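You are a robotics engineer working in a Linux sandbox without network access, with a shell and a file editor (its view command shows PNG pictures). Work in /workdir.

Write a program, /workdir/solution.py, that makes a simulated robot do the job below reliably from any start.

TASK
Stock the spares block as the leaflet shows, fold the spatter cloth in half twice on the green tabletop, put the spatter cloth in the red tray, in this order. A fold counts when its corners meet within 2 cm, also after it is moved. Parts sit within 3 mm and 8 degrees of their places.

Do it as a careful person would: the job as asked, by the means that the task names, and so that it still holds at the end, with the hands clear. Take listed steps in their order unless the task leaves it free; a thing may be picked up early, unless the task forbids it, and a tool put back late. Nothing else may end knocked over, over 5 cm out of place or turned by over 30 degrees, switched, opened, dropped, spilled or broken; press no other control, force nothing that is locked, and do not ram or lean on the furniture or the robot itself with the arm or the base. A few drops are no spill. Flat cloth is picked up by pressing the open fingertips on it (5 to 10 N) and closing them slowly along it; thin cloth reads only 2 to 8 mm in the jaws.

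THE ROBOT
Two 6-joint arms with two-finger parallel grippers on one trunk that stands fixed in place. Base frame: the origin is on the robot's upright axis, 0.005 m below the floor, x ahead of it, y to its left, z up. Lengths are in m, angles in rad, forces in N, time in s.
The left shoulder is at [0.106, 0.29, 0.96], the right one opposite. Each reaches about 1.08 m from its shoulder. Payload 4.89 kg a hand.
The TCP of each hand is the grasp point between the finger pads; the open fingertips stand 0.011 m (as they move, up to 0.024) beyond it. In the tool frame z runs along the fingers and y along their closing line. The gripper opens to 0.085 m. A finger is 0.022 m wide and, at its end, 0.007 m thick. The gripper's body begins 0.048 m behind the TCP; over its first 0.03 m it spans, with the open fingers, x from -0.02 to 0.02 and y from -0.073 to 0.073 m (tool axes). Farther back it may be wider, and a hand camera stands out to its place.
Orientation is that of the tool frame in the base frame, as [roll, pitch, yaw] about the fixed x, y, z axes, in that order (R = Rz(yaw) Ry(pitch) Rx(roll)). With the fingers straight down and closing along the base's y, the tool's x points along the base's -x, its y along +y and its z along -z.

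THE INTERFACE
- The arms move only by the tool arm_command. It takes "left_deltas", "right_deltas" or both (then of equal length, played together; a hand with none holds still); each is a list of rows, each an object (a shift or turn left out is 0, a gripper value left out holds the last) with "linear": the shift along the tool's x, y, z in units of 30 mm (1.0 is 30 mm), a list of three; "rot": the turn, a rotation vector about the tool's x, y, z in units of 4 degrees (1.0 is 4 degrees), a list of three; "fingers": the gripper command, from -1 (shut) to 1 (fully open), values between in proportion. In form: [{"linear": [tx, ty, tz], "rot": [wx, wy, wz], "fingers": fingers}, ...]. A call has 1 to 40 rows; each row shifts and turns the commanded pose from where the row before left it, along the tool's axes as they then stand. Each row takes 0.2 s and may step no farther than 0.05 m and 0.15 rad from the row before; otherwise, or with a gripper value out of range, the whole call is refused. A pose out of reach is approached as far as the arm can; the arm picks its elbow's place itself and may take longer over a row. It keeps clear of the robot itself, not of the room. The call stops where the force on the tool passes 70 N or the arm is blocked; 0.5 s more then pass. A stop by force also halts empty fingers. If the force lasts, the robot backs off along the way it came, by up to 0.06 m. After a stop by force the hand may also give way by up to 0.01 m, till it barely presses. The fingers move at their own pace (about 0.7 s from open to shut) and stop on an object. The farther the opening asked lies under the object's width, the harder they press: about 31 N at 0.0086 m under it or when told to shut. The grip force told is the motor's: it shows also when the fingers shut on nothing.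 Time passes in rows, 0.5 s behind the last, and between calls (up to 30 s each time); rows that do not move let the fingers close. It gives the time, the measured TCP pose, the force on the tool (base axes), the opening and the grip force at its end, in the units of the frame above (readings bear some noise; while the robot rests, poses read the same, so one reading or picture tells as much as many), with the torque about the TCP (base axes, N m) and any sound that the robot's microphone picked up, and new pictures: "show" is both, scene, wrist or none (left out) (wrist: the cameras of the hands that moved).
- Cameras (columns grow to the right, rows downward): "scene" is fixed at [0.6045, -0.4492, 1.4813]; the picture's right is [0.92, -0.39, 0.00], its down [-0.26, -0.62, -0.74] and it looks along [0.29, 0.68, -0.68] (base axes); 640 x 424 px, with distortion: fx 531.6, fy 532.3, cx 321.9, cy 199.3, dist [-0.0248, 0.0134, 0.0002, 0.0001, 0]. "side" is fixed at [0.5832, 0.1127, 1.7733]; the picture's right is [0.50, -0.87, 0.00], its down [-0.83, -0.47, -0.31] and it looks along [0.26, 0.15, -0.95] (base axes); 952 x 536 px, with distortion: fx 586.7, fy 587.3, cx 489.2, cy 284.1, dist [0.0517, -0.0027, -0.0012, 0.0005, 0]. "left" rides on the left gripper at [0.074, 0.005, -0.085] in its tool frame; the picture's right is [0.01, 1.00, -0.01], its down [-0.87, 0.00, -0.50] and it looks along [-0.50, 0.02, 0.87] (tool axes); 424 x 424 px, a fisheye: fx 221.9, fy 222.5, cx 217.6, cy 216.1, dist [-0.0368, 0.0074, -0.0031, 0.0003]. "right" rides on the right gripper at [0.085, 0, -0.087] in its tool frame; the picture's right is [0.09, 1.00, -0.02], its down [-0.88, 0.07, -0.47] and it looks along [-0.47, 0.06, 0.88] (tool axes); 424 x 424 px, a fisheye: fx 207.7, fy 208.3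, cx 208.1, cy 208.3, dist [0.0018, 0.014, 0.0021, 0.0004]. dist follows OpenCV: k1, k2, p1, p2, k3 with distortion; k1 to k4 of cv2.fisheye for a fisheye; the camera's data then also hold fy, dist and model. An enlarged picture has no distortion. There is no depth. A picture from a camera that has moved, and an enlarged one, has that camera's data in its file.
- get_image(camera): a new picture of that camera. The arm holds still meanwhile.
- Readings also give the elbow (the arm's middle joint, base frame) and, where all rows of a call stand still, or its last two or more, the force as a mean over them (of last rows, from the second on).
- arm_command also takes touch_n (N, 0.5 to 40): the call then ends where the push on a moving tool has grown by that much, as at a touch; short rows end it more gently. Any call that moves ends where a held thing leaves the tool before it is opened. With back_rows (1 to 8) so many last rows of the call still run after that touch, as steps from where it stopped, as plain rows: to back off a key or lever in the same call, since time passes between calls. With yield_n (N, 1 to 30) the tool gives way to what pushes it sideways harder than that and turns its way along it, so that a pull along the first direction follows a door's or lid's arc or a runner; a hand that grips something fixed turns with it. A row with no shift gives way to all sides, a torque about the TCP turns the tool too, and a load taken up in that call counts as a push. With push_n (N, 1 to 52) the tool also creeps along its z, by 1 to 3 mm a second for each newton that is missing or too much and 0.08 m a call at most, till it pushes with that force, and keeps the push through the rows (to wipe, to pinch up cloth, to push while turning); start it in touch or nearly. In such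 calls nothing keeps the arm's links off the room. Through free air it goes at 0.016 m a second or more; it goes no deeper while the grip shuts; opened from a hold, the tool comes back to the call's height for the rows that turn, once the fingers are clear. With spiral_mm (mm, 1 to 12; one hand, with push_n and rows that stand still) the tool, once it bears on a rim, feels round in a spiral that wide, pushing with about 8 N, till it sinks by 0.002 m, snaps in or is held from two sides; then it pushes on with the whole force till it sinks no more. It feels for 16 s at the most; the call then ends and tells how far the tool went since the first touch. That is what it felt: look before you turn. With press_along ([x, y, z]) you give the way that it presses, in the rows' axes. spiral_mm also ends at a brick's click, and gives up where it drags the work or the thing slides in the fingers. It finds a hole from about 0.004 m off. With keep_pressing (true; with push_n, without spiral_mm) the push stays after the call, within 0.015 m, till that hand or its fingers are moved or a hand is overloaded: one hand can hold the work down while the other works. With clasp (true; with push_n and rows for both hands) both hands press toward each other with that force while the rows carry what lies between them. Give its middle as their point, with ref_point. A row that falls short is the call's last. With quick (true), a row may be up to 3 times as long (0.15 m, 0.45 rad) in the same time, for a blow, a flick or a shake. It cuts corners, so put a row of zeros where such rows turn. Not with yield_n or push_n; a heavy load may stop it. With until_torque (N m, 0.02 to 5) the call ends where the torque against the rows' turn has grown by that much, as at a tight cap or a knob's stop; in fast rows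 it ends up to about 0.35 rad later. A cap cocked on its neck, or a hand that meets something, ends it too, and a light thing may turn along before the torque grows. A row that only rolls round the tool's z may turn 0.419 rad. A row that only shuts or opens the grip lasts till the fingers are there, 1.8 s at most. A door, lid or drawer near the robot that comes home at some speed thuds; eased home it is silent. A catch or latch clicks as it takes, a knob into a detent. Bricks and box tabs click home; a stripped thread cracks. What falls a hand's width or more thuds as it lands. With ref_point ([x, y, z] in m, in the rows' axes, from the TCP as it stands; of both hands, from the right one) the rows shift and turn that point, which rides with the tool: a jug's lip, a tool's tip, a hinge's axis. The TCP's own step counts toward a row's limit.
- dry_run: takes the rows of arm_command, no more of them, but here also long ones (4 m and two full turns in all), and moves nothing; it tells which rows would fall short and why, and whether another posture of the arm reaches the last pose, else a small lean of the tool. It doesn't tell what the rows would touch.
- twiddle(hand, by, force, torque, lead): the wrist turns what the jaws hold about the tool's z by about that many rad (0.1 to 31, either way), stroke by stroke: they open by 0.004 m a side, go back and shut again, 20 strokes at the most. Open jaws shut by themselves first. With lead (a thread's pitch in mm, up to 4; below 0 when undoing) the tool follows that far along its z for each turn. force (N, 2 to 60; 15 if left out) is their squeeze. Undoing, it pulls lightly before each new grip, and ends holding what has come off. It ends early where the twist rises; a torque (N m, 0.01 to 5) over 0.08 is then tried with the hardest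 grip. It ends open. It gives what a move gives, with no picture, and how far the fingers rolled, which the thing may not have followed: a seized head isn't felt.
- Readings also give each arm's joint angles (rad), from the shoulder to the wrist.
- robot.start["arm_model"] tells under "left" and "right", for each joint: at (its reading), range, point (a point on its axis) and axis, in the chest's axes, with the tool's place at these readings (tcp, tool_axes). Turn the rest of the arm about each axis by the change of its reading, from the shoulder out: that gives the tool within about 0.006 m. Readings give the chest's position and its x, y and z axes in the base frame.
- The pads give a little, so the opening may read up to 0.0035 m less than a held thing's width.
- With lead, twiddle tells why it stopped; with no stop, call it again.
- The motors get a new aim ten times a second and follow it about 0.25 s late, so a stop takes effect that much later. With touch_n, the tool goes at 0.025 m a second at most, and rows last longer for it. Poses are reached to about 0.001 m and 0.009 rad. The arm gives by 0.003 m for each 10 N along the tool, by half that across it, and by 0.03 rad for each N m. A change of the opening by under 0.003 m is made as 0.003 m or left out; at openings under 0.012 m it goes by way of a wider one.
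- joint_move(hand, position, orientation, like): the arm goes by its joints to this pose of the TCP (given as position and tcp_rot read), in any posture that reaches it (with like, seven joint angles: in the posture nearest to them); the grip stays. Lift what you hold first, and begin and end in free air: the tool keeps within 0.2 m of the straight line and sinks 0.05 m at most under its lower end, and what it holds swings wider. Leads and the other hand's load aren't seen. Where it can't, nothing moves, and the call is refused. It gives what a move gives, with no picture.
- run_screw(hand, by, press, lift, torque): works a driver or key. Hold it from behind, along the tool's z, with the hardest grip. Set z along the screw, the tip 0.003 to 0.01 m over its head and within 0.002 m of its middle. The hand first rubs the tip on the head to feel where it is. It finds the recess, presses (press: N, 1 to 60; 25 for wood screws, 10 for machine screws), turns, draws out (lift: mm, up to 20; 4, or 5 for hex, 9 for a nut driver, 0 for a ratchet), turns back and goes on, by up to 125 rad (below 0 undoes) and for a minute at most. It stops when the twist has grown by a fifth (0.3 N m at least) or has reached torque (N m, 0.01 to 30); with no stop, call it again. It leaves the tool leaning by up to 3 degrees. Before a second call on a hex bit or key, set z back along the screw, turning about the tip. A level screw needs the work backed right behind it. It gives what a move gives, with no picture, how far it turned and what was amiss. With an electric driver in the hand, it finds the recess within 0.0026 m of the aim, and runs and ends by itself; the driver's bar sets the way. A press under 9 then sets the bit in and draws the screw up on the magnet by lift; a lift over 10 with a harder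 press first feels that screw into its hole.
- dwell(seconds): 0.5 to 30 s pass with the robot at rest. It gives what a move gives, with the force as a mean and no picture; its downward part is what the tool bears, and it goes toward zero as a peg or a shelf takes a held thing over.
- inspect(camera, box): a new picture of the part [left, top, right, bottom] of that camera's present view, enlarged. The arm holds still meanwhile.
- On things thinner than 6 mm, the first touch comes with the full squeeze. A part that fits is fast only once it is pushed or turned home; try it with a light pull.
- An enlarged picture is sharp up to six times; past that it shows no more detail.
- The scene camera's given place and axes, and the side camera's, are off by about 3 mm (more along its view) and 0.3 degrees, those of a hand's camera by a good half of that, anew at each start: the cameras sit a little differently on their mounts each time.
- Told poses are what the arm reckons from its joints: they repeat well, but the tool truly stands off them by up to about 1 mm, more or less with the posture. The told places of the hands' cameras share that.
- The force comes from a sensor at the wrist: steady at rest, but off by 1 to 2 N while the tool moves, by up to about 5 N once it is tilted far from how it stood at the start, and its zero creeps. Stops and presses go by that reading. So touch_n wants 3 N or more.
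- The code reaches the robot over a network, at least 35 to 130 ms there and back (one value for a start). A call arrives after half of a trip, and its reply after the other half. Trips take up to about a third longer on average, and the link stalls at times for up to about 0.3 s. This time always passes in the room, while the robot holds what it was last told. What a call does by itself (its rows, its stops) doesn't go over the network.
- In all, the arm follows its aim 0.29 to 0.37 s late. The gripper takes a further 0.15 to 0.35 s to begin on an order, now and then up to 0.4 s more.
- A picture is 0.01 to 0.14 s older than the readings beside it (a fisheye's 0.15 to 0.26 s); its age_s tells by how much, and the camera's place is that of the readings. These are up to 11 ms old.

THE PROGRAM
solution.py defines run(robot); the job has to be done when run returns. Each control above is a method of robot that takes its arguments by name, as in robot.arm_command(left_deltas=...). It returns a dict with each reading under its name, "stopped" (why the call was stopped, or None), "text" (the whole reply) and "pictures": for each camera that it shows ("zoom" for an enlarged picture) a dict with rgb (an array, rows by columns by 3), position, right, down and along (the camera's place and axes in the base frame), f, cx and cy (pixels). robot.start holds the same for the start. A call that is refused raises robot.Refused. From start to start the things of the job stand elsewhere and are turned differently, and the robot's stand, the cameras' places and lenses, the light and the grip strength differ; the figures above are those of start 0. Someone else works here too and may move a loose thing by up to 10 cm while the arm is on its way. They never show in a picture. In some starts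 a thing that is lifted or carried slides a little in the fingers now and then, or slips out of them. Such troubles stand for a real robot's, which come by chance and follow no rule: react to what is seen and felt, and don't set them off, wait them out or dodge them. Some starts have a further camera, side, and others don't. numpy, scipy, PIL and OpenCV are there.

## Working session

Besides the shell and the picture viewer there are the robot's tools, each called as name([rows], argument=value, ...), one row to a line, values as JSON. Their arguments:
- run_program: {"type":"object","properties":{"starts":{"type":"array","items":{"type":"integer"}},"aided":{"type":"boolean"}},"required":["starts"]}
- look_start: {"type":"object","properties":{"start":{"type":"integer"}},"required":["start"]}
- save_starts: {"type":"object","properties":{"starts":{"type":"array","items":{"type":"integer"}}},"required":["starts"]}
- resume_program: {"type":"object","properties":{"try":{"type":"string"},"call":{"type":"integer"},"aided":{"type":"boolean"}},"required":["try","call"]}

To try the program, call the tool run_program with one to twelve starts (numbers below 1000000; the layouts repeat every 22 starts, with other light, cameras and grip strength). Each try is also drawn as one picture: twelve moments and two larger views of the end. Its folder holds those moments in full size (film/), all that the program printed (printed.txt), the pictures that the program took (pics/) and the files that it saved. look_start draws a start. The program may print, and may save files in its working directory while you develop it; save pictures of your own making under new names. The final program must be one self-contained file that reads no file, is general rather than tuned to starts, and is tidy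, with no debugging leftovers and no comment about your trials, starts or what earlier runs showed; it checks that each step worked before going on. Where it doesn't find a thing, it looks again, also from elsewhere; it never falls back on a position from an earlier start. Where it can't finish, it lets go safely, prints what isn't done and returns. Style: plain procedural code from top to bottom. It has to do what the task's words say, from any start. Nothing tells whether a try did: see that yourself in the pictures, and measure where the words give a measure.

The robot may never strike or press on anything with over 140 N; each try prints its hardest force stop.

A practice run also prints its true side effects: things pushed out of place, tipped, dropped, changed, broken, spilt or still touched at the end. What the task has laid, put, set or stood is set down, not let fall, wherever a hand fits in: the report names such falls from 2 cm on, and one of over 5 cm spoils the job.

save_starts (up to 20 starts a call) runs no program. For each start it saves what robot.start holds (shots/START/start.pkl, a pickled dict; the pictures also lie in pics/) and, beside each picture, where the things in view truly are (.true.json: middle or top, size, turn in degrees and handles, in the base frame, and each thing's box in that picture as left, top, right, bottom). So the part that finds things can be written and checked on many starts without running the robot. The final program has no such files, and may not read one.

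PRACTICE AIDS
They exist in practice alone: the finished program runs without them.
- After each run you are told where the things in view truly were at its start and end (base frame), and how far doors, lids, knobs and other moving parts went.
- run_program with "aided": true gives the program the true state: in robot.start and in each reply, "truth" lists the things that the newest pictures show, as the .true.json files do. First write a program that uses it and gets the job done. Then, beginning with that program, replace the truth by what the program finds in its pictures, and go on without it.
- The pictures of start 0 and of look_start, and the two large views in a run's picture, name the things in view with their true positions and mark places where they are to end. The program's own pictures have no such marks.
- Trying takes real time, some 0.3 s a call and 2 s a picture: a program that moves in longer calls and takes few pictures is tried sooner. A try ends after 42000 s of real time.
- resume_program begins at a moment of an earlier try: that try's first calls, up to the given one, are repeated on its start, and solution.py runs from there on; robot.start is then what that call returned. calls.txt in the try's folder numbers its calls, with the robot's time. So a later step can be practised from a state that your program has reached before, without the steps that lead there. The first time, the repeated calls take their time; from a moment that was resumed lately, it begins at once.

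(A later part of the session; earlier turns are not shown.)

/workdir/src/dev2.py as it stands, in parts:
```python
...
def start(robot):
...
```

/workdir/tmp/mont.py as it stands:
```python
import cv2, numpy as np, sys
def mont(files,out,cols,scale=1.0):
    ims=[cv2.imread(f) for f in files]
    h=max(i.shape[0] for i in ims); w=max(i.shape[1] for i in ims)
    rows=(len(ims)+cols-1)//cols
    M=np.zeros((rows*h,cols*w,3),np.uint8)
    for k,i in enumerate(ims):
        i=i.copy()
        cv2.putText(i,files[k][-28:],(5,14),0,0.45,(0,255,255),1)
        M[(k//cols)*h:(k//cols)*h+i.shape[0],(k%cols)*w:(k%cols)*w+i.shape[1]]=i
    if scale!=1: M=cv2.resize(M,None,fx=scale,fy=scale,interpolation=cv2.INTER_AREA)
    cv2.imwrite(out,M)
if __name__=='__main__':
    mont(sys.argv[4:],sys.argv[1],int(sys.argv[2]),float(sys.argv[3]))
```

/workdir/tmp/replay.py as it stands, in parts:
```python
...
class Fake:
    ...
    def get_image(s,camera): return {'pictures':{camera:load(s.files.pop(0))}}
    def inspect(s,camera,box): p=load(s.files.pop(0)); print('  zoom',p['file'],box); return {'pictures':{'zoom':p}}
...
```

```bash
cd /workdir && awk '$1>18 && $1<100{printf "%s:%s%s ", $1,$2,substr($4,1,1)} END{print ""}' runs/111_start268/calls.txt; ls runs/111_start268/film | tr '\n' ' '; cat > tmp/pc.py <<'EOF'
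import glob,sys
d=sys.argv[1]; lo,hi=int(sys.argv[2]),int(sys.argv[3])
fs=[f for f in sorted(glob.glob(f'/workdir/runs/{d}/pics/*.png')) if '/000_' not in f]; calls=[l.split() for l in open(f'/workdir/runs/{d}/calls.txt')]
pc=[c[0] for c in calls if c[3] in('inspect','get_image')]
print(' '.join(f for c,f in zip(pc,fs) if lo<=int(c)<=hi)); print([c for c in pc if lo<=int(c)<=hi],file=sys.stderr)
EOF
echo; for s in 258 259 260 261 262 263 264 265 266 267; do echo -n "$s: "; awk '$1>20{ if($4=="arm_command") n++; else { if(n) printf "%d ", n; n=0; if($4=="get_image") printf "g " } } END{print ""}' runs/111_start$s/calls.txt | cut -c1-90; done; python tmp/mont.py tmp/m.png 5 0.36 $(python tmp/pc.py 111_start268 20 92)
```

```text
19:28.4i 20:32.1a 21:38.3a 22:39.6a 23:45.2a 24:45.3i 25:46.8a 26:49.1a 27:50.6a 28:54.3a 29:54.4i 30:55.7a 31:58.2a 32:59.5a 33:60.8a 34:60.9i 35:65.3a 36:65.4i 37:66.8a 38:69.1a 39:70.7a 40:72.1a 41:75.0a 42:75.1g 43:75.5i 44:76.0i 45:78.8i 46:84.5a 47:84.6i 48:88.9a 49:92.2a 50:93.1a 51:94.4a 52:96.1a 53:101.2a 54:101.3g 55:101.7i 56:102.2i 57:105.0i 58:106.9i 59:108.8i 60:110.0i 61:111.4i 62:118.0a 63:118.1i 64:119.6a 65:121.9a 66:123.4a 67:126.7a 68:126.8i 69:128.1a 70:130.6a 71:131.9a 72:133.2a 73:133.3i 74:135.8a 75:135.9i 76:137.4a 77:139.7a 78:141.2a 79:143.5a 80:143.6i 81:144.8a 82:146.6a 83:147.9a 84:149.7a 85:151.0a 86:153.5a 87:154.8a 88:156.1a 89:156.2i 90:160.1a 91:160.2g 92:160.6i 93:161.2i 94:163.0i 95:164.5i 96:165.9i 97:166.9i 98:168.4i 99:172.2a 
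00_0s.png 01_18s.png 02_32s.png 03_51s.png 04_67s.png 05_79s.png 06_101s.png 07_118s.png 08_144s.png 09_172s.png 10_193s.png 11_225s.png 
258: 4 5 g 1 5 g 1 4 4 1 4 4 1 4 4 1 7 5 4 1 7 5 12 1 7 5 4 1 7 5 4 1 7 5 20 1 g 1 g 7 g 2 g g 
259: 2 5 g 1 4 4 1 4 4 1 4 4 1 4 4 1 7 5 4 1 7 5 4 2 7 5 30 2 7 5 8 1 g 1 g 7 g 2 g g 6 g 6 1 g
260: 3 4 4 1 4 4 1 4 8 1 4 4 1 7 5 4 1 7 5 4 1 7 5 14 1 7 5 4 1 g 1 g 7 g 2 g g 6 g 6 1 g g 4 g
261: 3 4 4 1 5 g 1 4 6 1 4 6 1 4 4 1 7 5 4 1 7 5 4 1 7 5 6 1 7 5 4 1 g 1 g 7 g 2 g g 6 g 6 1 g 
262: 3 4 8 1 4 8 1 4 4 1 4 8 1 7 5 8 1 7 5 8 1 7 5 4 1 7 5 4 1 g 1 g 7 g 2 g g 6 g 6 1 g g 4 g 
263: 3 4 4 1 4 4 1 5 g 1 4 4 1 4 4 1 7 5 4 1 7 5 10 1 7 5 12 1 7 5 4 1 g 1 g 7 g 2 g g 6 g 6 1 
264: 3 4 4 1 4 4 1 4 4 1 4 4 1 7 5 4 1 7 5 6 1 7 5 4 2 7 5 4 1 g 1 g 7 g 2 g g 6 g 6 1 g g 4 g 
265: 4 4 10 1 4 4 1 4 4 1 4 6 1 7 5 4 1 7 5 4 1 7 5 8 1 7 5 4 1 g 1 g 7 g 2 g g 6 g 6 1 g g 4 g
266: 4 4 4 1 4 4 1 4 4 1 4 4 1 7 5 4 1 7 5 4 1 7 5 4 1 7 5 4 1 g 1 g 7 g 2 g g 6 g 6 1 g g 4 g 
267: 4 4 4 1 4 4 1 4 4 1 4 4 1 7 5 10 1 7 5 4 1 7 5 4 1 7 5 10 1 g 1 g 7 g 2 g g 6 g 6 1 g g 4 ['24', '29', '34', '36', '42', '43', '44', '45', '47', '54', '55', '56', '57', '58', '59', '60', '61', '63', '68', '73', '75', '80', '89', '91', '92']
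```

View /workdir/tmp/m.png

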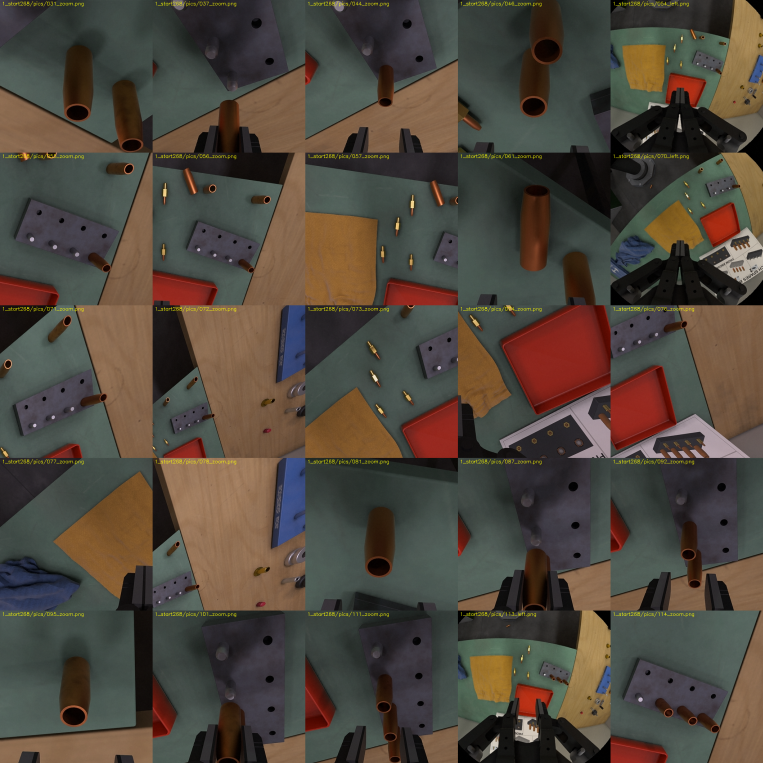

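```bash
cd /workdir && cat > solution.py <<'EOF'
def run(robot):
    print("|".join(l for l in robot.start["text"].splitlines() if not any(w in l for w in ("joint", "elbow", "chest", "right_")))[:900])
    robot.inspect(camera="left", box=[130, 170, 310, 350])
    robot.get_image(camera="scene")
EOF
python - <<'EOF'
import glob,re
for f in sorted(glob.glob('/workdir/runs/*/texts.txt')):
    T=open(f).read().split('\n# ')
    for i,c in enumerate(T):
        m=re.search(r'stopped in row (\d+) \((\w+) hand\): (.*)',c)
        if m and ('left the' in m[3] or 'slip' in m[3] or 'leaves' in m[3] or 'no longer' in m[3]) and int(f.split('/')[-2][:3])>44 and 'cloth' not in c.splitlines()[0] and 'fold' not in c.splitlines()[0]:
            h=m[2]; g=lambda c,k:re.search(k+r': (.*)',c).group(1)
            try:
                import numpy as np
                d=1000*(np.array(eval(g(c,h+'_position')))-eval(g(T[i-1],h+'_position')))
                print(f.split('/')[-2],c.split()[0],'row',m[1],d.round(),g(T[i-1],h+'_width'),g(T[i-1],h+'_gripper_force'),re.findall(r"'(\w+)'",c.splitlines()[0])[4])
            except Exception as e: print(f.split('/')[-2],c.split()[0],'row',m[1])
EOF
```

```text
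048_start115 51 row 5 [52. 14. 91.] 0.0158 31.9 g
053_start141 27 row 4 [28.  6. 88.] 0.0169 41.6 g
053_start141 74 row 5 [50. -4. 91.] 0.0169 41.4 g
062_start154 28 row 5 [61.  4. 91.] 0.0176 25.9 g
062_start159 64 row 5 [32. 10. 91.] 0.016 31.2 g
062_start163 30 row 7 [129.  25.  88.] 0.0169 34.1 g
063_start154 53 row 4 [14.  4. 91.] 0.0171 25.8 g
064_start163 42 row 4 [ 17. -12.  90.] 0.018 33.6 g
064_start164 43 row 4 [ 18. -18.  87.] 0.0188 34.6 g
069_start144 28 row 6 [-12. -44.  83.] 0.018 38.7 g
071_start149 51 row 4 [ 14. -15.  90.] 0.0164 26.4 g
077_start180 79 row 4 [ 6.  3. 91.] 0.0167 31.7 g
077_start183 7 row 5 [ 8. 27. 91.] 0.0168 34.1 g
078_start189 120 row 5 [ -1.   0. 161.] 0.0171 34.9 g
090_start218 51 row 6 [ 27. -50.  93.] 0.0167 30.3 g
```

resume_program(try="111_start268", call=52)

```text
start 268: the program ran to its end; ended at 96 s after 2 calls; force stops 0; side effects: kit nozzle2 on the floor; picture: runs/112_start268/film.png
truly, at the start (base frame, m): spares block middle [0.802, 0.411, 0.761], turned -108.0 degrees; gas nozzle middle [0.691, 0.477, 0.764], turned -157.0 degrees; contact tip middle [0.685, 0.263, 0.743], turned 88.0 degrees; gas nozzle middle [0.735, 0.471, 0.764], turned 104.0 degrees; contact tip middle [0.803, 0.188, 0.743], turned 88.0 degrees; gas nozzle middle [0.693, 0.332, 0.764], turned 106.0 degrees; contact tip middle [0.823, 0.262, 0.743], turned 90.0 degrees; gas nozzle middle [0.673, 0.359, 0.764], turned -139.0 degrees; contact tip middle [0.734, 0.227, 0.743], turned 83.0 degrees; spatter cloth middle [0.855, 0.032, 0.739], its own corners [[0.718, 0.18, 0.738], [0.7, -0.098, 0.74], [0.993, -0.101, 0.738], [1.005, 0.14, 0.738]], 97% lying open; green tabletop top [0.924, -0.36, 0.738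], turned -95.0 degrees; red tray top [0.995, 0.284, 0.741], turned -102.0 degrees; blue work t-shirt middle [0.739, -0.373, 0.76], its own corners (two of the hem, then the upper outer ends) [[0.831, -0.183, 0.739], [0.742, -0.315, 0.739], [0.851, -0.417, 0.75], [0.826, -0.254, 0.753]], the middle of its top edge [0.739, -0.536, 0.778], 23% lying open
truly, at the end (base frame, m): spares block middle [0.802, 0.411, 0.761], turned -108.0 degrees; gas nozzle middle [0.691, 0.477, 0.764], turned -157.0 degrees; contact tip middle [0.685, 0.263, 0.743], turned 88.0 degrees; gas nozzle middle [0.841, 0.464, 0.788], turned 22.0 degrees; contact tip middle [0.803, 0.188, 0.743], turned 88.0 degrees; gas nozzle middle [0.286, -0.017, 0.029], turned 131.0 degrees; contact tip middle [0.823, 0.262, 0.743], turned 90.0 degrees; gas nozzle middle [0.673, 0.359, 0.764], turned -139.0 degrees; contact tip middle [0.734, 0.227, 0.743], turned 83.0 degrees; spatter cloth middle [0.855, 0.032, 0.739], its own corners [[0.718, 0.18, 0.738], [0.7, -0.098, 0.74], [0.993, -0.101, 0.738], [1.005, 0.14, 0.738]], 97% lying open; green tabletop top [0.924, -0.36, 0.738], turned -95.0 degrees; red tray top [0.995, 0.284, 0.741], turned -102.0 degrees; red tray middle [0.995, 0.284, 0.755], turned -102.0 degrees
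time_s: 96.1|left_position: [0.6363, 0.3081, 0.9158]|left_tcp_rot: [3.129, 1.326, -2.695]|left_ft_force: [1.0, -1.6, 1.3]|left_moment: [-0.02, 0.19, 0.19]|left_width: 0.0|left_gripper_force: 16.7|heard: thud|stopped in row 5 (left hand): the held thing left the tool; the commanded pose is now the measured one
```

resume_program(try="111_start268", call=51)

```text
start 268: the program ran to its end; ended at 95 s after 2 calls; force stops 0; side effects: kit nozzle2 is still touched; picture: runs/113_start268/film.png
truly, at the start (base frame, m): spares block middle [0.802, 0.411, 0.761], turned -108.0 degrees; gas nozzle middle [0.691, 0.477, 0.764], turned -157.0 degrees; contact tip middle [0.685, 0.263, 0.743], turned 88.0 degrees; gas nozzle middle [0.735, 0.471, 0.764], turned 104.0 degrees; contact tip middle [0.803, 0.188, 0.743], turned 88.0 degrees; gas nozzle middle [0.693, 0.332, 0.764], turned 106.0 degrees; contact tip middle [0.823, 0.262, 0.743], turned 90.0 degrees; gas nozzle middle [0.673, 0.359, 0.764], turned -139.0 degrees; contact tip middle [0.734, 0.227, 0.743], turned 83.0 degrees; spatter cloth middle [0.855, 0.032, 0.739], its own corners [[0.718, 0.18, 0.738], [0.7, -0.098, 0.74], [0.993, -0.101, 0.738], [1.005, 0.14, 0.738]], 97% lying open; green tabletop top [0.924, -0.36, 0.738], turned -95.0 degrees; red tray top [0.995, 0.284, 0.741], turned -102.0 degrees; blue work t-shirt middle [0.739, -0.373, 0.76], its own corners (two of the hem, then the upper outer ends) [[0.831, -0.183, 0.739], [0.742, -0.315, 0.739], [0.851, -0.417, 0.75], [0.826, -0.254, 0.753]], the middle of its top edge [0.739, -0.536, 0.778], 23% lying open
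truly, at the end (base frame, m): spares block middle [0.802, 0.411, 0.761], turned -108.0 degrees; gas nozzle middle [0.691, 0.477, 0.764], turned -157.0 degrees; contact tip middle [0.685, 0.263, 0.743], turned 88.0 degrees; gas nozzle middle [0.841, 0.464, 0.788], turned 22.0 degrees; contact tip middle [0.803, 0.188, 0.743], turned 88.0 degrees; gas nozzle middle [0.658, 0.319, 0.746], turned 116.0 degrees; contact tip middle [0.823, 0.262, 0.743], turned 90.0 degrees; gas nozzle middle [0.673, 0.359, 0.764], turned -139.0 degrees; contact tip middle [0.734, 0.227, 0.743], turned 83.0 degrees; spatter cloth middle [0.855, 0.032, 0.739], its own corners [[0.718, 0.18, 0.738], [0.7, -0.098, 0.74], [0.993, -0.101, 0.738], [1.005, 0.14, 0.738]], 97% lying open; green tabletop top [0.924, -0.36, 0.738], turned -95.0 degrees; red tray top [0.995, 0.284, 0.741], turned -102.0 degrees; red tray middle [0.995, 0.284, 0.755], turned -102.0 degrees
time_s: 94.4|left_position: [0.636, 0.3081, 0.7549]|left_tcp_rot: [3.129, 1.328, -2.693]|left_ft_force: [0.5, -0.7, 2.0]|left_mean force: [0.59, -0.6, 2.04]|left_moment: [-0.11, 0.26, 0.06]|left_width: 0.0165|left_gripper_force: 21.2
```

```bash
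cd /workdir && ./fin && cmp solution.py tmp/solution_111.py && echo same
```

```text
 1847 11303 90057 solution.py
same
```

run_program(starts=[269,270,271,272,273,274,275,276,277,278,279])

```text
start 269: the program ran to its end; ended at 584 s after 256 calls; force stops 0; side effects: none; picture: runs/114_start269/film.png
truly, at the start (base frame, m): spares block middle [0.815, -0.185, 0.763], turned -122.0 degrees; gas nozzle middle [0.789, -0.11, 0.765], turned 91.0 degrees; contact tip middle [0.711, -0.198, 0.746], turned 51.0 degrees; gas nozzle middle [0.618, -0.265, 0.765], turned -103.0 degrees; contact tip middle [0.67, -0.249, 0.746], turned 45.0 degrees; gas nozzle middle [0.732, -0.149, 0.765], turned 32.0 degrees; contact tip middle [0.738, -0.267, 0.746], turned 60.0 degrees; gas nozzle middle [0.584, -0.312, 0.765], turned -107.0 degrees; contact tip middle [0.737, -0.34, 0.746], turned 65.0 degrees; spatter cloth middle [0.688, -0.517, 0.742], its own corners [[0.649, -0.318, 0.741], [0.488, -0.546, 0.742], [0.736, -0.702, 0.741], [0.875, -0.5, 0.741]], 97% lying open; green tabletop top [0.519, -0.874, 0.74], turned -131.0 degrees; red tray top [0.951, -0.359, 0.744], turned -126.0 degrees; degreaser spray bottle middle [0.82, 0.174, 0.853], turned 65.0 degrees
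truly, at the end (base frame, m): spares block middle [0.815, -0.185, 0.763], turned -122.0 degrees; gas nozzle middle [0.864, -0.144, 0.788], turned 142.0 degrees; contact tip middle [0.787, -0.191, 0.773], turned 45.0 degrees; gas nozzle middle [0.821, -0.213, 0.788], turned -68.0 degrees; contact tip middle [0.766, -0.225, 0.773], turned 91.0 degrees; gas nozzle middle [0.842, -0.178, 0.788], turned 67.0 degrees; contact tip middle [0.829, -0.123, 0.773], turned 30.0 degrees; gas nozzle middle [0.8, -0.247, 0.788], turned -67.0 degrees; contact tip middle [0.808, -0.157, 0.773], turned 45.0 degrees; spatter cloth middle [0.938, -0.356, 0.747], its own corners [[0.852, -0.373, 0.748], [0.85, -0.372, 0.747], [0.854, -0.372, 0.745], [0.857, -0.377, 0.75]], 26% lying open; green tabletop top [0.519, -0.874, 0.74], turned -131.0 degrees; red tray top [0.951, -0.359, 0.744], turned -126.0 degrees; round frame foot middle [0.701, 0.438, 0.761], turned 10.0 degrees

start 270: the program ran to its end; ended at 601 s after 265 calls; force stops 0; side effects: none; picture: runs/114_start270/film.png
truly, at the start (base frame, m): spares block middle [0.719, 0.531, 0.768], turned -76.0 degrees; gas nozzle middle [0.635, 0.521, 0.77], turned 147.0 degrees; contact tip middle [0.665, 0.384, 0.75], turned 114.0 degrees; gas nozzle middle [0.87, 0.602, 0.77], turned -100.0 degrees; contact tip middle [0.649, 0.324, 0.75], turned 67.0 degrees; gas nozzle middle [0.617, 0.475, 0.77], turned -146.0 degrees; contact tip middle [0.731, 0.386, 0.75], turned 118.0 degrees; gas nozzle middle [0.616, 0.39, 0.77], turned -81.0 degrees; contact tip middle [0.756, 0.336, 0.75], turned 81.0 degrees; spatter cloth middle [0.793, 0.164, 0.745], its own corners [[0.628, 0.281, 0.744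], [0.667, 0.005, 0.745], [0.955, 0.063, 0.744], [0.916, 0.305, 0.744]], 97% lying open; green tabletop top [0.963, -0.213, 0.743], turned -87.0 degrees; red tray top [0.918, 0.436, 0.748], turned -91.0 degrees; short steel tube middle [0.455, 0.724, 0.803], turned 104.0 degrees
truly, at the end (base frame, m): spares block middle [0.719, 0.531, 0.768], turned -76.0 degrees; gas nozzle middle [0.755, 0.474, 0.795], turned 129.0 degrees; contact tip middle [0.692, 0.547, 0.779], turned 137.0 degrees; gas nozzle middle [0.723, 0.6, 0.795], turned -53.0 degrees; contact tip middle [0.682, 0.589, 0.779], turned 163.0 degrees; gas nozzle middle [0.745, 0.515, 0.795], turned -69.0 degrees; contact tip middle [0.713, 0.463, 0.779], turned 135.0 degrees; gas nozzle middle [0.734, 0.559, 0.795], turned 25.0 degrees; contact tip middle [0.703, 0.505, 0.779], turned 89.0 degrees; spatter cloth middle [0.903, 0.439, 0.753], its own corners [[0.853, 0.515, 0.754], [0.848, 0.507, 0.754], [0.849, 0.499, 0.756], [0.857, 0.508, 0.749]], 26% lying open; green tabletop top [0.963, -0.213, 0.743], turned -87.0 degrees; red tray top [0.918, 0.436, 0.748], turned -91.0 degrees; short steel tube middle [0.455, 0.724, 0.803], turned 104.0 degrees

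start 271: the program ran to its end; ended at 584 s after 258 calls; force stops 0; side effects: none; picture: runs/114_start271/film.png
truly, at the start (base frame, m): spares block middle [0.723, 0.508, 0.772], turned -87.0 degrees; gas nozzle middle [0.632, 0.472, 0.774], turned 72.0 degrees; contact tip middle [0.682, 0.379, 0.754], turned 106.0 degrees; gas nozzle middle [0.634, 0.42, 0.774], turned 39.0 degrees; contact tip middle [0.65, 0.33, 0.754], turned 110.0 degrees; gas nozzle middle [0.868, 0.608, 0.774], turned 110.0 degrees; contact tip middle [0.78, 0.4, 0.754], turned 86.0 degrees; gas nozzle middle [0.638, 0.276, 0.774], turned 141.0 degrees; contact tip middle [0.772, 0.326, 0.754], turned 87.0 degrees; spatter cloth middle [0.869, 0.171, 0.75], its own corners [[0.733, 0.322, 0.749], [0.711, 0.044, 0.75], [1.004, 0.037, 0.749], [1.02, 0.281, 0.749]], 97% lying open; green tabletop top [0.981, -0.21, 0.748], turned -87.0 degrees; red tray top [0.925, 0.445, 0.752], turned -89.0 degrees
truly, at the end (base frame, m): spares block middle [0.723, 0.508, 0.772], turned -87.0 degrees; gas nozzle middle [0.741, 0.574, 0.799], turned 72.0 degrees; contact tip middle [0.701, 0.529, 0.783], turned 90.0 degrees; gas nozzle middle [0.743, 0.531, 0.799], turned 98.0 degrees; contact tip middle [0.705, 0.444, 0.783], turned 135.0 degrees; gas nozzle middle [0.745, 0.488, 0.799], turned 141.0 degrees; contact tip middle [0.699, 0.57, 0.783], turned -163.0 degrees; gas nozzle middle [0.749, 0.446, 0.799], turned -125.0 degrees; contact tip middle [0.703, 0.486, 0.783], turned 121.0 degrees; spatter cloth middle [0.912, 0.449, 0.757], its own corners [[0.858, 0.521, 0.758], [0.855, 0.512, 0.759], [0.856, 0.507, 0.761], [0.861, 0.516, 0.753]], 26% lying open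; green tabletop top [0.981, -0.21, 0.748], turned -87.0 degrees; red tray top [0.925, 0.445, 0.752], turned -89.0 degrees

start 272: the program ran to its end; ended at 569 s after 254 calls; force stops 0; side effects: none; picture: runs/114_start272/film.png
truly, at the start (base frame, m): spares block middle [0.845, 0.504, 0.758], turned -82.0 degrees; gas nozzle middle [0.745, 0.622, 0.761], turned -8.0 degrees; contact tip middle [0.782, 0.377, 0.741], turned 59.0 degrees; gas nozzle middle [0.772, 0.454, 0.761], turned 175.0 degrees; contact tip middle [0.777, 0.31, 0.741], turned 82.0 degrees; gas nozzle middle [0.722, 0.286, 0.761], turned -32.0 degrees; contact tip middle [0.865, 0.361, 0.741], turned 82.0 degrees; gas nozzle middle [0.828, 0.613, 0.761], turned -80.0 degrees; contact tip middle [0.839, 0.307, 0.741], turned 85.0 degrees; spatter cloth middle [0.947, 0.153, 0.737], its own corners [[0.805, 0.298, 0.736], [0.794, 0.019, 0.737], [1.088, 0.024, 0.736], [1.093, 0.269, 0.736]], 98% lying open; green tabletop top [1.048, -0.236, 0.735], turned -90.0 degrees; red tray top [1.021, 0.456, 0.739], turned -89.0 degrees; short steel tube middle [0.676, 0.719, 0.795], turned -73.0 degrees
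truly, at the end (base frame, m): spares block middle [0.845, 0.504, 0.758], turned -82.0 degrees; gas nozzle middle [0.856, 0.568, 0.784], turned -39.0 degrees; contact tip middle [0.827, 0.482, 0.769], turned 75.0 degrees; gas nozzle middle [0.868, 0.486, 0.784], turned -127.0 degrees; contact tip middle [0.822, 0.522, 0.769], turned 118.0 degrees; gas nozzle middle [0.862, 0.528, 0.784], turned 66.0 degrees; contact tip middle [0.832, 0.44, 0.769], turned 118.0 degrees; gas nozzle middle [0.873, 0.447, 0.784], turned -155.0 degrees; contact tip middle [0.816, 0.562, 0.769], turned 146.0 degrees; spatter cloth middle [1.012, 0.444, 0.743], its own corners [[0.954, 0.382, 0.741], [0.943, 0.384, 0.746], [0.952, 0.392, 0.749], [0.951, 0.387, 0.74]], 26% lying open; green tabletop top [1.048, -0.236, 0.735], turned -90.0 degrees; red tray top [1.021, 0.456, 0.739], turned -89.0 degrees

start 273: the program ran to its end; ended at 577 s after 257 calls; force stops 0; side effects: none; picture: runs/114_start273/film.png
truly, at the start (base frame, m): spares block middle [0.9, -0.182, 0.76], turned -134.0 degrees; gas nozzle middle [0.821, -0.109, 0.762], turned 23.0 degrees; contact tip middle [0.731, -0.196, 0.742], turned 43.0 degrees; gas nozzle middle [0.85, -0.063, 0.762], turned -108.0 degrees; contact tip middle [0.717, -0.257, 0.742], turned 46.0 degrees; gas nozzle middle [0.677, -0.228, 0.762], turned -113.0 degrees; contact tip middle [0.806, -0.259, 0.742], turned 46.0 degrees; gas nozzle middle [0.779, -0.188, 0.762], turned -153.0 degrees; contact tip middle [0.77, -0.327, 0.742], turned 48.0 degrees; spatter cloth middle [0.677, -0.47, 0.737], its own corners [[0.688, -0.268, 0.737], [0.475, -0.448, 0.738], [0.677, -0.661, 0.737], [0.861, -0.499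, 0.737]], 97% lying open; green tabletop top [0.492, -0.818, 0.736], turned -137.0 degrees; red tray top [0.955, -0.365, 0.74], turned -136.0 degrees; blue work t-shirt middle [0.346, -0.704, 0.758], its own corners (two of the hem, then the upper outer ends) [[0.541, -0.624, 0.737], [0.386, -0.663, 0.737], [0.399, -0.811, 0.748], [0.49, -0.674, 0.752]], the middle of its top edge [0.237, -0.824, 0.777], 23% lying open
truly, at the end (base frame, m): spares block middle [0.9, -0.182, 0.76], turned -134.0 degrees; gas nozzle middle [0.93, -0.182, 0.787], turned 22.0 degrees; contact tip middle [0.869, -0.182, 0.771], turned 29.0 degrees; gas nozzle middle [0.9, -0.212, 0.787], turned -107.0 degrees; contact tip middle [0.84, -0.213, 0.771], turned 44.0 degrees; gas nozzle middle [0.871, -0.242, 0.787], turned -98.0 degrees; contact tip middle [0.929, -0.121, 0.771], turned 45.0 degrees; gas nozzle middle [0.96, -0.151, 0.787], turned -141.0 degrees; contact tip middle [0.899, -0.152, 0.771], turned 44.0 degrees; spatter cloth middle [0.942, -0.359, 0.744], its own corners [[0.854, -0.366, 0.744], [0.854, -0.364, 0.743], [0.861, -0.363, 0.741], [0.859, -0.365, 0.746]], 26% lying open; green tabletop top [0.492, -0.818, 0.736], turned -137.0 degrees; red tray top [0.955, -0.365, 0.74], turned -136.0 degrees

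start 274: the program ran to its end; ended at 554 s after 257 calls; force stops 0; side effects: none; picture: runs/114_start274/film.png
truly, at the start (base frame, m): spares block middle [0.885, -0.13, 0.767], turned -139.0 degrees; gas nozzle middle [0.881, 0.008, 0.77], turned 124.0 degrees; contact tip middle [0.753, -0.137, 0.748], turned 15.0 degrees; gas nozzle middle [0.565, -0.315, 0.77], turned 177.0 degrees; contact tip middle [0.716, -0.224, 0.748], turned 39.0 degrees; gas nozzle middle [0.823, -0.041, 0.77], turned -112.0 degrees; contact tip middle [0.78, -0.208, 0.748], turned 41.0 degrees; gas nozzle middle [0.917, -0.012, 0.77], turned -35.0 degrees; contact tip middle [0.801, -0.307, 0.748], turned 32.0 degrees; spatter cloth middle [0.709, -0.42, 0.743], its own corners [[0.697, -0.218, 0.743], [0.506, -0.422, 0.744], [0.731, -0.61, 0.743], [0.895, -0.429, 0.743]], 96% lying open; green tabletop top [0.524, -0.8, 0.742], turned -134.0 degrees; red tray top [0.998, -0.279, 0.746], turned -147.0 degrees; blue work t-shirt middle [0.372, -0.693, 0.764], its own corners (two of the hem, then the upper outer ends) [[0.563, -0.604, 0.743], [0.41, -0.65, 0.743], [0.43, -0.798, 0.754], [0.514, -0.656, 0.758]], the middle of its top edge [0.269, -0.819, 0.783], 23% lying open; short steel tube middle [0.86, 0.217, 0.802], turned -86.0 degrees; degreaser spray bottle middle [0.991, 0.128, 0.854], turned -135.0 degrees
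truly, at the end (base frame, m): spares block middle [0.885, -0.13, 0.767], turned -139.0 degrees; gas nozzle middle [0.882, -0.162, 0.795], turned 142.0 degrees; contact tip middle [0.853, -0.128, 0.779], turned 29.0 degrees; gas nozzle middle [0.849, -0.191, 0.795], turned -176.0 degrees; contact tip middle [0.819, -0.157, 0.779], turned 30.0 degrees; gas nozzle middle [0.917, -0.133, 0.795], turned -94.0 degrees; contact tip middle [0.921, -0.07, 0.779], turned 59.0 degrees; gas nozzle middle [0.95, -0.103, 0.795], turned -19.0 degrees; contact tip middle [0.887, -0.099, 0.779], turned 30.0 degrees; spatter cloth middle [0.99, -0.27, 0.751], its own corners [[0.903, -0.262, 0.752], [0.899, -0.265, 0.751], [0.906, -0.263, 0.748], [0.906, -0.261, 0.753]], 26% lying open; green tabletop top [0.524, -0.8, 0.742], turned -134.0 degrees; red tray top [0.998, -0.279, 0.746], turned -147.0 degrees

start 275: the program ran to its end; ended at 603 s after 272 calls; force stops 0; side effects: none; picture: runs/114_start275/film.png
truly, at the start (base frame, m): spares block middle [0.772, 0.426, 0.772], turned -98.0 degrees; gas nozzle middle [0.756, 0.54, 0.774], turned -140.0 degrees; contact tip middle [0.664, 0.304, 0.755], turned 97.0 degrees; gas nozzle middle [0.719, 0.472, 0.774], turned 145.0 degrees; contact tip middle [0.686, 0.268, 0.755], turned 87.0 degrees; gas nozzle middle [0.657, 0.118, 0.774], turned 159.0 degrees; contact tip middle [0.785, 0.236, 0.755], turned 93.0 degrees; gas nozzle middle [0.66, 0.378, 0.774], turned -84.0 degrees; contact tip middle [0.757, 0.307, 0.755], turned 105.0 degrees; spatter cloth middle [0.864, 0.074, 0.751], its own corners [[0.715, 0.211, 0.75], [0.719, -0.067, 0.752], [1.011, -0.048, 0.75], [1.004, 0.197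, 0.75]], 97% lying open; green tabletop top [0.965, -0.3, 0.75], turned -91.0 degrees; red tray top [0.967, 0.364, 0.754], turned -105.0 degrees; blue work t-shirt middle [0.782, -0.328, 0.772], its own corners (two of the hem, then the upper outer ends) [[0.858, -0.131, 0.751], [0.78, -0.27, 0.751], [0.897, -0.363, 0.762], [0.859, -0.203, 0.765]], the middle of its top edge [0.795, -0.49, 0.79], 23% lying open
truly, at the end (base frame, m): spares block middle [0.772, 0.426, 0.772], turned -98.0 degrees; gas nozzle middle [0.801, 0.483, 0.797], turned -170.0 degrees; contact tip middle [0.743, 0.37, 0.782], turned 119.0 degrees; gas nozzle middle [0.796, 0.443, 0.797], turned -172.0 degrees; contact tip middle [0.749, 0.409, 0.782], turned 74.0 degrees; gas nozzle middle [0.783, 0.363, 0.797], turned -111.0 degrees; contact tip middle [0.755, 0.449, 0.782], turned 97.0 degrees; gas nozzle middle [0.79, 0.403, 0.797], turned -26.0 degrees; contact tip middle [0.761, 0.489, 0.782], turned 165.0 degrees; spatter cloth middle [0.954, 0.359, 0.757], its own corners [[0.872, 0.321, 0.757], [0.875, 0.317, 0.758], [0.879, 0.324, 0.761], [0.885, 0.318, 0.755]], 26% lying open; green tabletop top [0.965, -0.3, 0.75], turned -91.0 degrees; red tray top [0.967, 0.364, 0.754], turned -105.0 degrees

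start 276: the program ran to its end; ended at 571 s after 256 calls; force stops 0; side effects: none; picture: runs/114_start276/film.png
truly, at the start (base frame, m): spares block middle [0.92, -0.114, 0.759], turned -119.0 degrees; gas nozzle middle [0.983, -0.024, 0.762], turned 39.0 degrees; contact tip middle [0.779, -0.157, 0.742], turned 52.0 degrees; gas nozzle middle [0.809, -0.059, 0.762], turned -68.0 degrees; contact tip middle [0.747, -0.2, 0.742], turned 66.0 degrees; gas nozzle middle [0.852, -0.055, 0.762], turned -18.0 degrees; contact tip middle [0.834, -0.207, 0.742], turned 50.0 degrees; gas nozzle middle [0.784, -0.123, 0.762], turned -41.0 degrees; contact tip middle [0.837, -0.29, 0.742], turned 61.0 degrees; spatter cloth middle [0.736, -0.413, 0.737], its own corners [[0.731, -0.211, 0.737], [0.533, -0.407, 0.738], [0.751, -0.604, 0.737], [0.921, -0.429, 0.737]], 96% lying open; green tabletop top [0.543, -0.772, 0.736], turned -134.0 degrees; red tray top [1.036, -0.287, 0.74], turned -134.0 degrees; blue work t-shirt middle [0.391, -0.666, 0.758], its own corners (two of the hem, then the upper outer ends) [[0.582, -0.576, 0.737], [0.429, -0.623, 0.737], [0.45, -0.771, 0.748], [0.533, -0.629, 0.752]], the middle of its top edge [0.288, -0.793, 0.777], 23% lying open; brush jar middle [0.879, 0.264, 0.791], turned -126.0 degrees; water bottle middle [1.026, 0.2, 0.871], turned 36.0 degrees
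truly, at the end (base frame, m): spares block middle [0.92, -0.114, 0.759], turned -119.0 degrees; gas nozzle middle [0.97, -0.069, 0.786], turned 40.0 degrees; contact tip middle [0.891, -0.122, 0.771], turned 60.0 degrees; gas nozzle middle [0.906, -0.18, 0.786], turned -21.0 degrees; contact tip middle [0.87, -0.159, 0.771], turned 104.0 degrees; gas nozzle middle [0.949, -0.106, 0.786], turned 19.0 degrees; contact tip middle [0.932, -0.048, 0.771], turned 74.0 degrees; gas nozzle middle [0.928, -0.142, 0.786], turned -26.0 degrees; contact tip middle [0.911, -0.085, 0.771], turned 45.0 degrees; spatter cloth middle [1.033, -0.279, 0.746], its own corners [[0.944, -0.291, 0.745], [0.94, -0.295, 0.744], [0.946, -0.292, 0.742], [0.949, -0.286, 0.749]], 26% lying open; green tabletop top [0.543, -0.772, 0.736], turned -134.0 degrees; red tray top [1.036, -0.287, 0.74], turned -134.0 degrees; blue work t-shirt middle [0.391, -0.666, 0.758], its own corners (two of the hem, then the upper outer ends) [[0.582, -0.576, 0.737], [0.429, -0.623, 0.737], [0.45, -0.771, 0.748], [0.533, -0.629, 0.752]], the middle of its top edge [0.288, -0.793, 0.777], 23% lying open

start 277: the program ran to its end; ended at 637 s after 281 calls; force stops 0; side effects: none; picture: runs/114_start277/film.png
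truly, at the start (base frame, m): spares block middle [0.728, 0.44, 0.768], turned -98.0 degrees; gas nozzle middle [0.624, 0.36, 0.771], turned 45.0 degrees; contact tip middle [0.666, 0.316, 0.75], turned 98.0 degrees; gas nozzle middle [0.652, 0.521, 0.771], turned 32.0 degrees; contact tip middle [0.655, 0.279, 0.75], turned 80.0 degrees; gas nozzle middle [0.645, 0.394, 0.771], turned -112.0 degrees; contact tip middle [0.731, 0.322, 0.75], turned 87.0 degrees; gas nozzle middle [0.612, 0.214, 0.771], turned 41.0 degrees; contact tip middle [0.825, 0.28, 0.75], turned 57.0 degrees; spatter cloth middle [0.8, 0.077, 0.746], its own corners [[0.654, 0.216, 0.745], [0.654, -0.062, 0.746], [0.947, -0.046, 0.745], [0.943, 0.197, 0.745]], 96% lying open; green tabletop top [0.927, -0.293, 0.744], turned -90.0 degrees; red tray top [0.947, 0.425, 0.748], turned -90.0 degrees; blue work t-shirt middle [0.744, -0.323, 0.767], its own corners (two of the hem, then the upper outer ends) [[0.818, -0.125, 0.745], [0.741, -0.265, 0.745], [0.859, -0.356, 0.756], [0.819, -0.197, 0.76]], the middle of its top edge [0.759, -0.485, 0.785], 23% lying open
truly, at the end (base frame, m): spares block middle [0.728, 0.44, 0.768], turned -98.0 degrees; gas nozzle middle [0.745, 0.415, 0.795], turned 97.0 degrees; contact tip middle [0.703, 0.421, 0.78], turned 74.0 degrees; gas nozzle middle [0.752, 0.458, 0.795], turned 32.0 degrees; contact tip middle [0.697, 0.378, 0.78], turned 148.0 degrees; gas nozzle middle [0.757, 0.501, 0.795], turned -53.0 degrees; contact tip middle [0.715, 0.507, 0.78], turned 135.0 degrees; gas nozzle middle [0.74, 0.373, 0.795], turned 115.0 degrees; contact tip middle [0.709, 0.464, 0.78], turned 120.0 degrees; spatter cloth middle [0.94, 0.416, 0.754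], its own corners [[0.873, 0.35, 0.757], [0.885, 0.354, 0.755], [0.89, 0.36, 0.757], [0.879, 0.353, 0.75]], 26% lying open; green tabletop top [0.927, -0.293, 0.744], turned -90.0 degrees; red tray top [0.947, 0.425, 0.748], turned -90.0 degrees

start 278: the program ran to its end; ended at 531 s after 248 calls; force stops 0; side effects: none; picture: runs/114_start278/film.png
truly, at the start (base frame, m): spares block middle [0.893, -0.156, 0.762], turned -139.0 degrees; gas nozzle middle [0.739, -0.136, 0.764], turned -36.0 degrees; contact tip middle [0.726, -0.172, 0.744], turned 64.0 degrees; gas nozzle middle [0.777, -0.189, 0.764], turned 74.0 degrees; contact tip middle [0.719, -0.219, 0.744], turned 38.0 degrees; gas nozzle middle [0.835, -0.089, 0.764], turned -65.0 degrees; contact tip middle [0.83, -0.257, 0.744], turned 44.0 degrees; gas nozzle middle [0.781, -0.094, 0.764], turned -75.0 degrees; contact tip middle [0.818, -0.347, 0.744], turned 37.0 degrees; spatter cloth middle [0.717, -0.443, 0.74], its own corners [[0.705, -0.242, 0.739], [0.515, -0.444, 0.74], [0.74, -0.633, 0.739], [0.904, -0.449, 0.739]], 94% lying open; green tabletop top [0.538, -0.827, 0.738], turned -132.0 degrees; red tray top [1.006, -0.31, 0.742], turned -130.0 degrees; blue work t-shirt middle [0.382, -0.726, 0.761], its own corners (two of the hem, then the upper outer ends) [[0.57, -0.63, 0.739], [0.419, -0.682, 0.739], [0.445, -0.829, 0.75], [0.523, -0.684, 0.754]], the middle of its top edge [0.284, -0.856, 0.779], 23% lying open
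truly, at the end (base frame, m): spares block middle [0.893, -0.156, 0.762], turned -139.0 degrees; gas nozzle middle [0.86, -0.214, 0.788], turned -46.0 degrees; contact tip middle [0.832, -0.182, 0.773], turned 30.0 degrees; gas nozzle middle [0.955, -0.131, 0.788], turned 104.0 degrees; contact tip middle [0.864, -0.154, 0.773], turned 31.0 degrees; gas nozzle middle [0.923, -0.159, 0.788], turned -36.0 degrees; contact tip middle [0.927, -0.099, 0.773], turned 44.0 degrees; gas nozzle middle [0.892, -0.187, 0.788], turned -61.0 degrees; contact tip middle [0.895, -0.126, 0.773], turned 31.0 degrees; spatter cloth middle [0.994, -0.31, 0.745], its own corners [[0.905, -0.323, 0.746], [0.907, -0.319, 0.745], [0.913, -0.324, 0.743], [0.913, -0.323, 0.748]], 26% lying open; green tabletop top [0.538, -0.827, 0.738], turned -132.0 degrees; red tray top [1.006, -0.31, 0.742], turned -130.0 degrees

start 279: the program ran to its end; ended at 702 s after 325 calls; force stops 0; side effects: none; picture: runs/114_start279/film.png
truly, at the start (base frame, m): spares block middle [0.782, -0.24, 0.769], turned -135.0 degrees; gas nozzle middle [0.772, -0.102, 0.772], turned 69.0 degrees; contact tip middle [0.664, -0.276, 0.752], turned 39.0 degrees; gas nozzle middle [0.641, -0.229, 0.772], turned -41.0 degrees; contact tip middle [0.615, -0.279, 0.752], turned 35.0 degrees; gas nozzle middle [0.725, -0.141, 0.772], turned 77.0 degrees; contact tip middle [0.703, -0.33, 0.752], turned 47.0 degrees; gas nozzle middle [0.891, -0.177, 0.772], turned -92.0 degrees; contact tip middle [0.654, -0.357, 0.752], turned 45.0 degrees; spatter cloth middle [0.622, -0.539, 0.748], its own corners [[0.63, -0.337, 0.747], [0.42, -0.52, 0.748], [0.625, -0.731, 0.747], [0.807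, -0.567, 0.747]], 97% lying open; green tabletop top [0.412, -0.887, 0.746], turned -136.0 degrees; red tray top [0.922, -0.366, 0.75], turned -130.0 degrees; blue work t-shirt middle [0.263, -0.776, 0.769], its own corners (two of the hem, then the upper outer ends) [[0.456, -0.692, 0.748], [0.302, -0.734, 0.748], [0.319, -0.882, 0.759], [0.406, -0.743, 0.762]], the middle of its top edge [0.157, -0.9, 0.787], 23% lying open; round frame foot middle [0.75, 0.431, 0.765], turned -46.0 degrees; round frame foot middle [0.766, 0.388, 0.765], turned -66.0 degrees
truly, at the end (base frame, m): spares block middle [0.782, -0.24, 0.769], turned -135.0 degrees; gas nozzle middle [0.811, -0.24, 0.795], turned -159.0 degrees; contact tip middle [0.782, -0.211, 0.78], turned 103.0 degrees; gas nozzle middle [0.782, -0.269, 0.795], turned -113.0 degrees; contact tip middle [0.724, -0.268, 0.78], turned 45.0 degrees; gas nozzle middle [0.752, -0.299, 0.795], turned 112.0 degrees; contact tip middle [0.811, -0.182, 0.78], turned 74.0 degrees; gas nozzle middle [0.84, -0.21, 0.795], turned -98.0 degrees; contact tip middle [0.753, -0.24, 0.78], turned 28.0 degrees; spatter cloth middle [0.911, -0.364, 0.754], its own corners [[0.826, -0.375, 0.755], [0.824, -0.379, 0.753], [0.824, -0.374, 0.751], [0.832, -0.379, 0.756]], 26% lying open; green tabletop top [0.412, -0.887, 0.746], turned -136.0 degrees; red tray top [0.922, -0.366, 0.75], turned -130.0 degrees
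```

```bash
cd /workdir && cmp solution.py tmp/solution_111.py && echo same && python3 -c "import ast;ast.parse(open('solution.py').read());print('parses')" && wc -l solution.py && grep -nE "open\(|np\.load|pickle|imwrite|truth" solution.py
```

```text
same
parses
1847 solution.py
```

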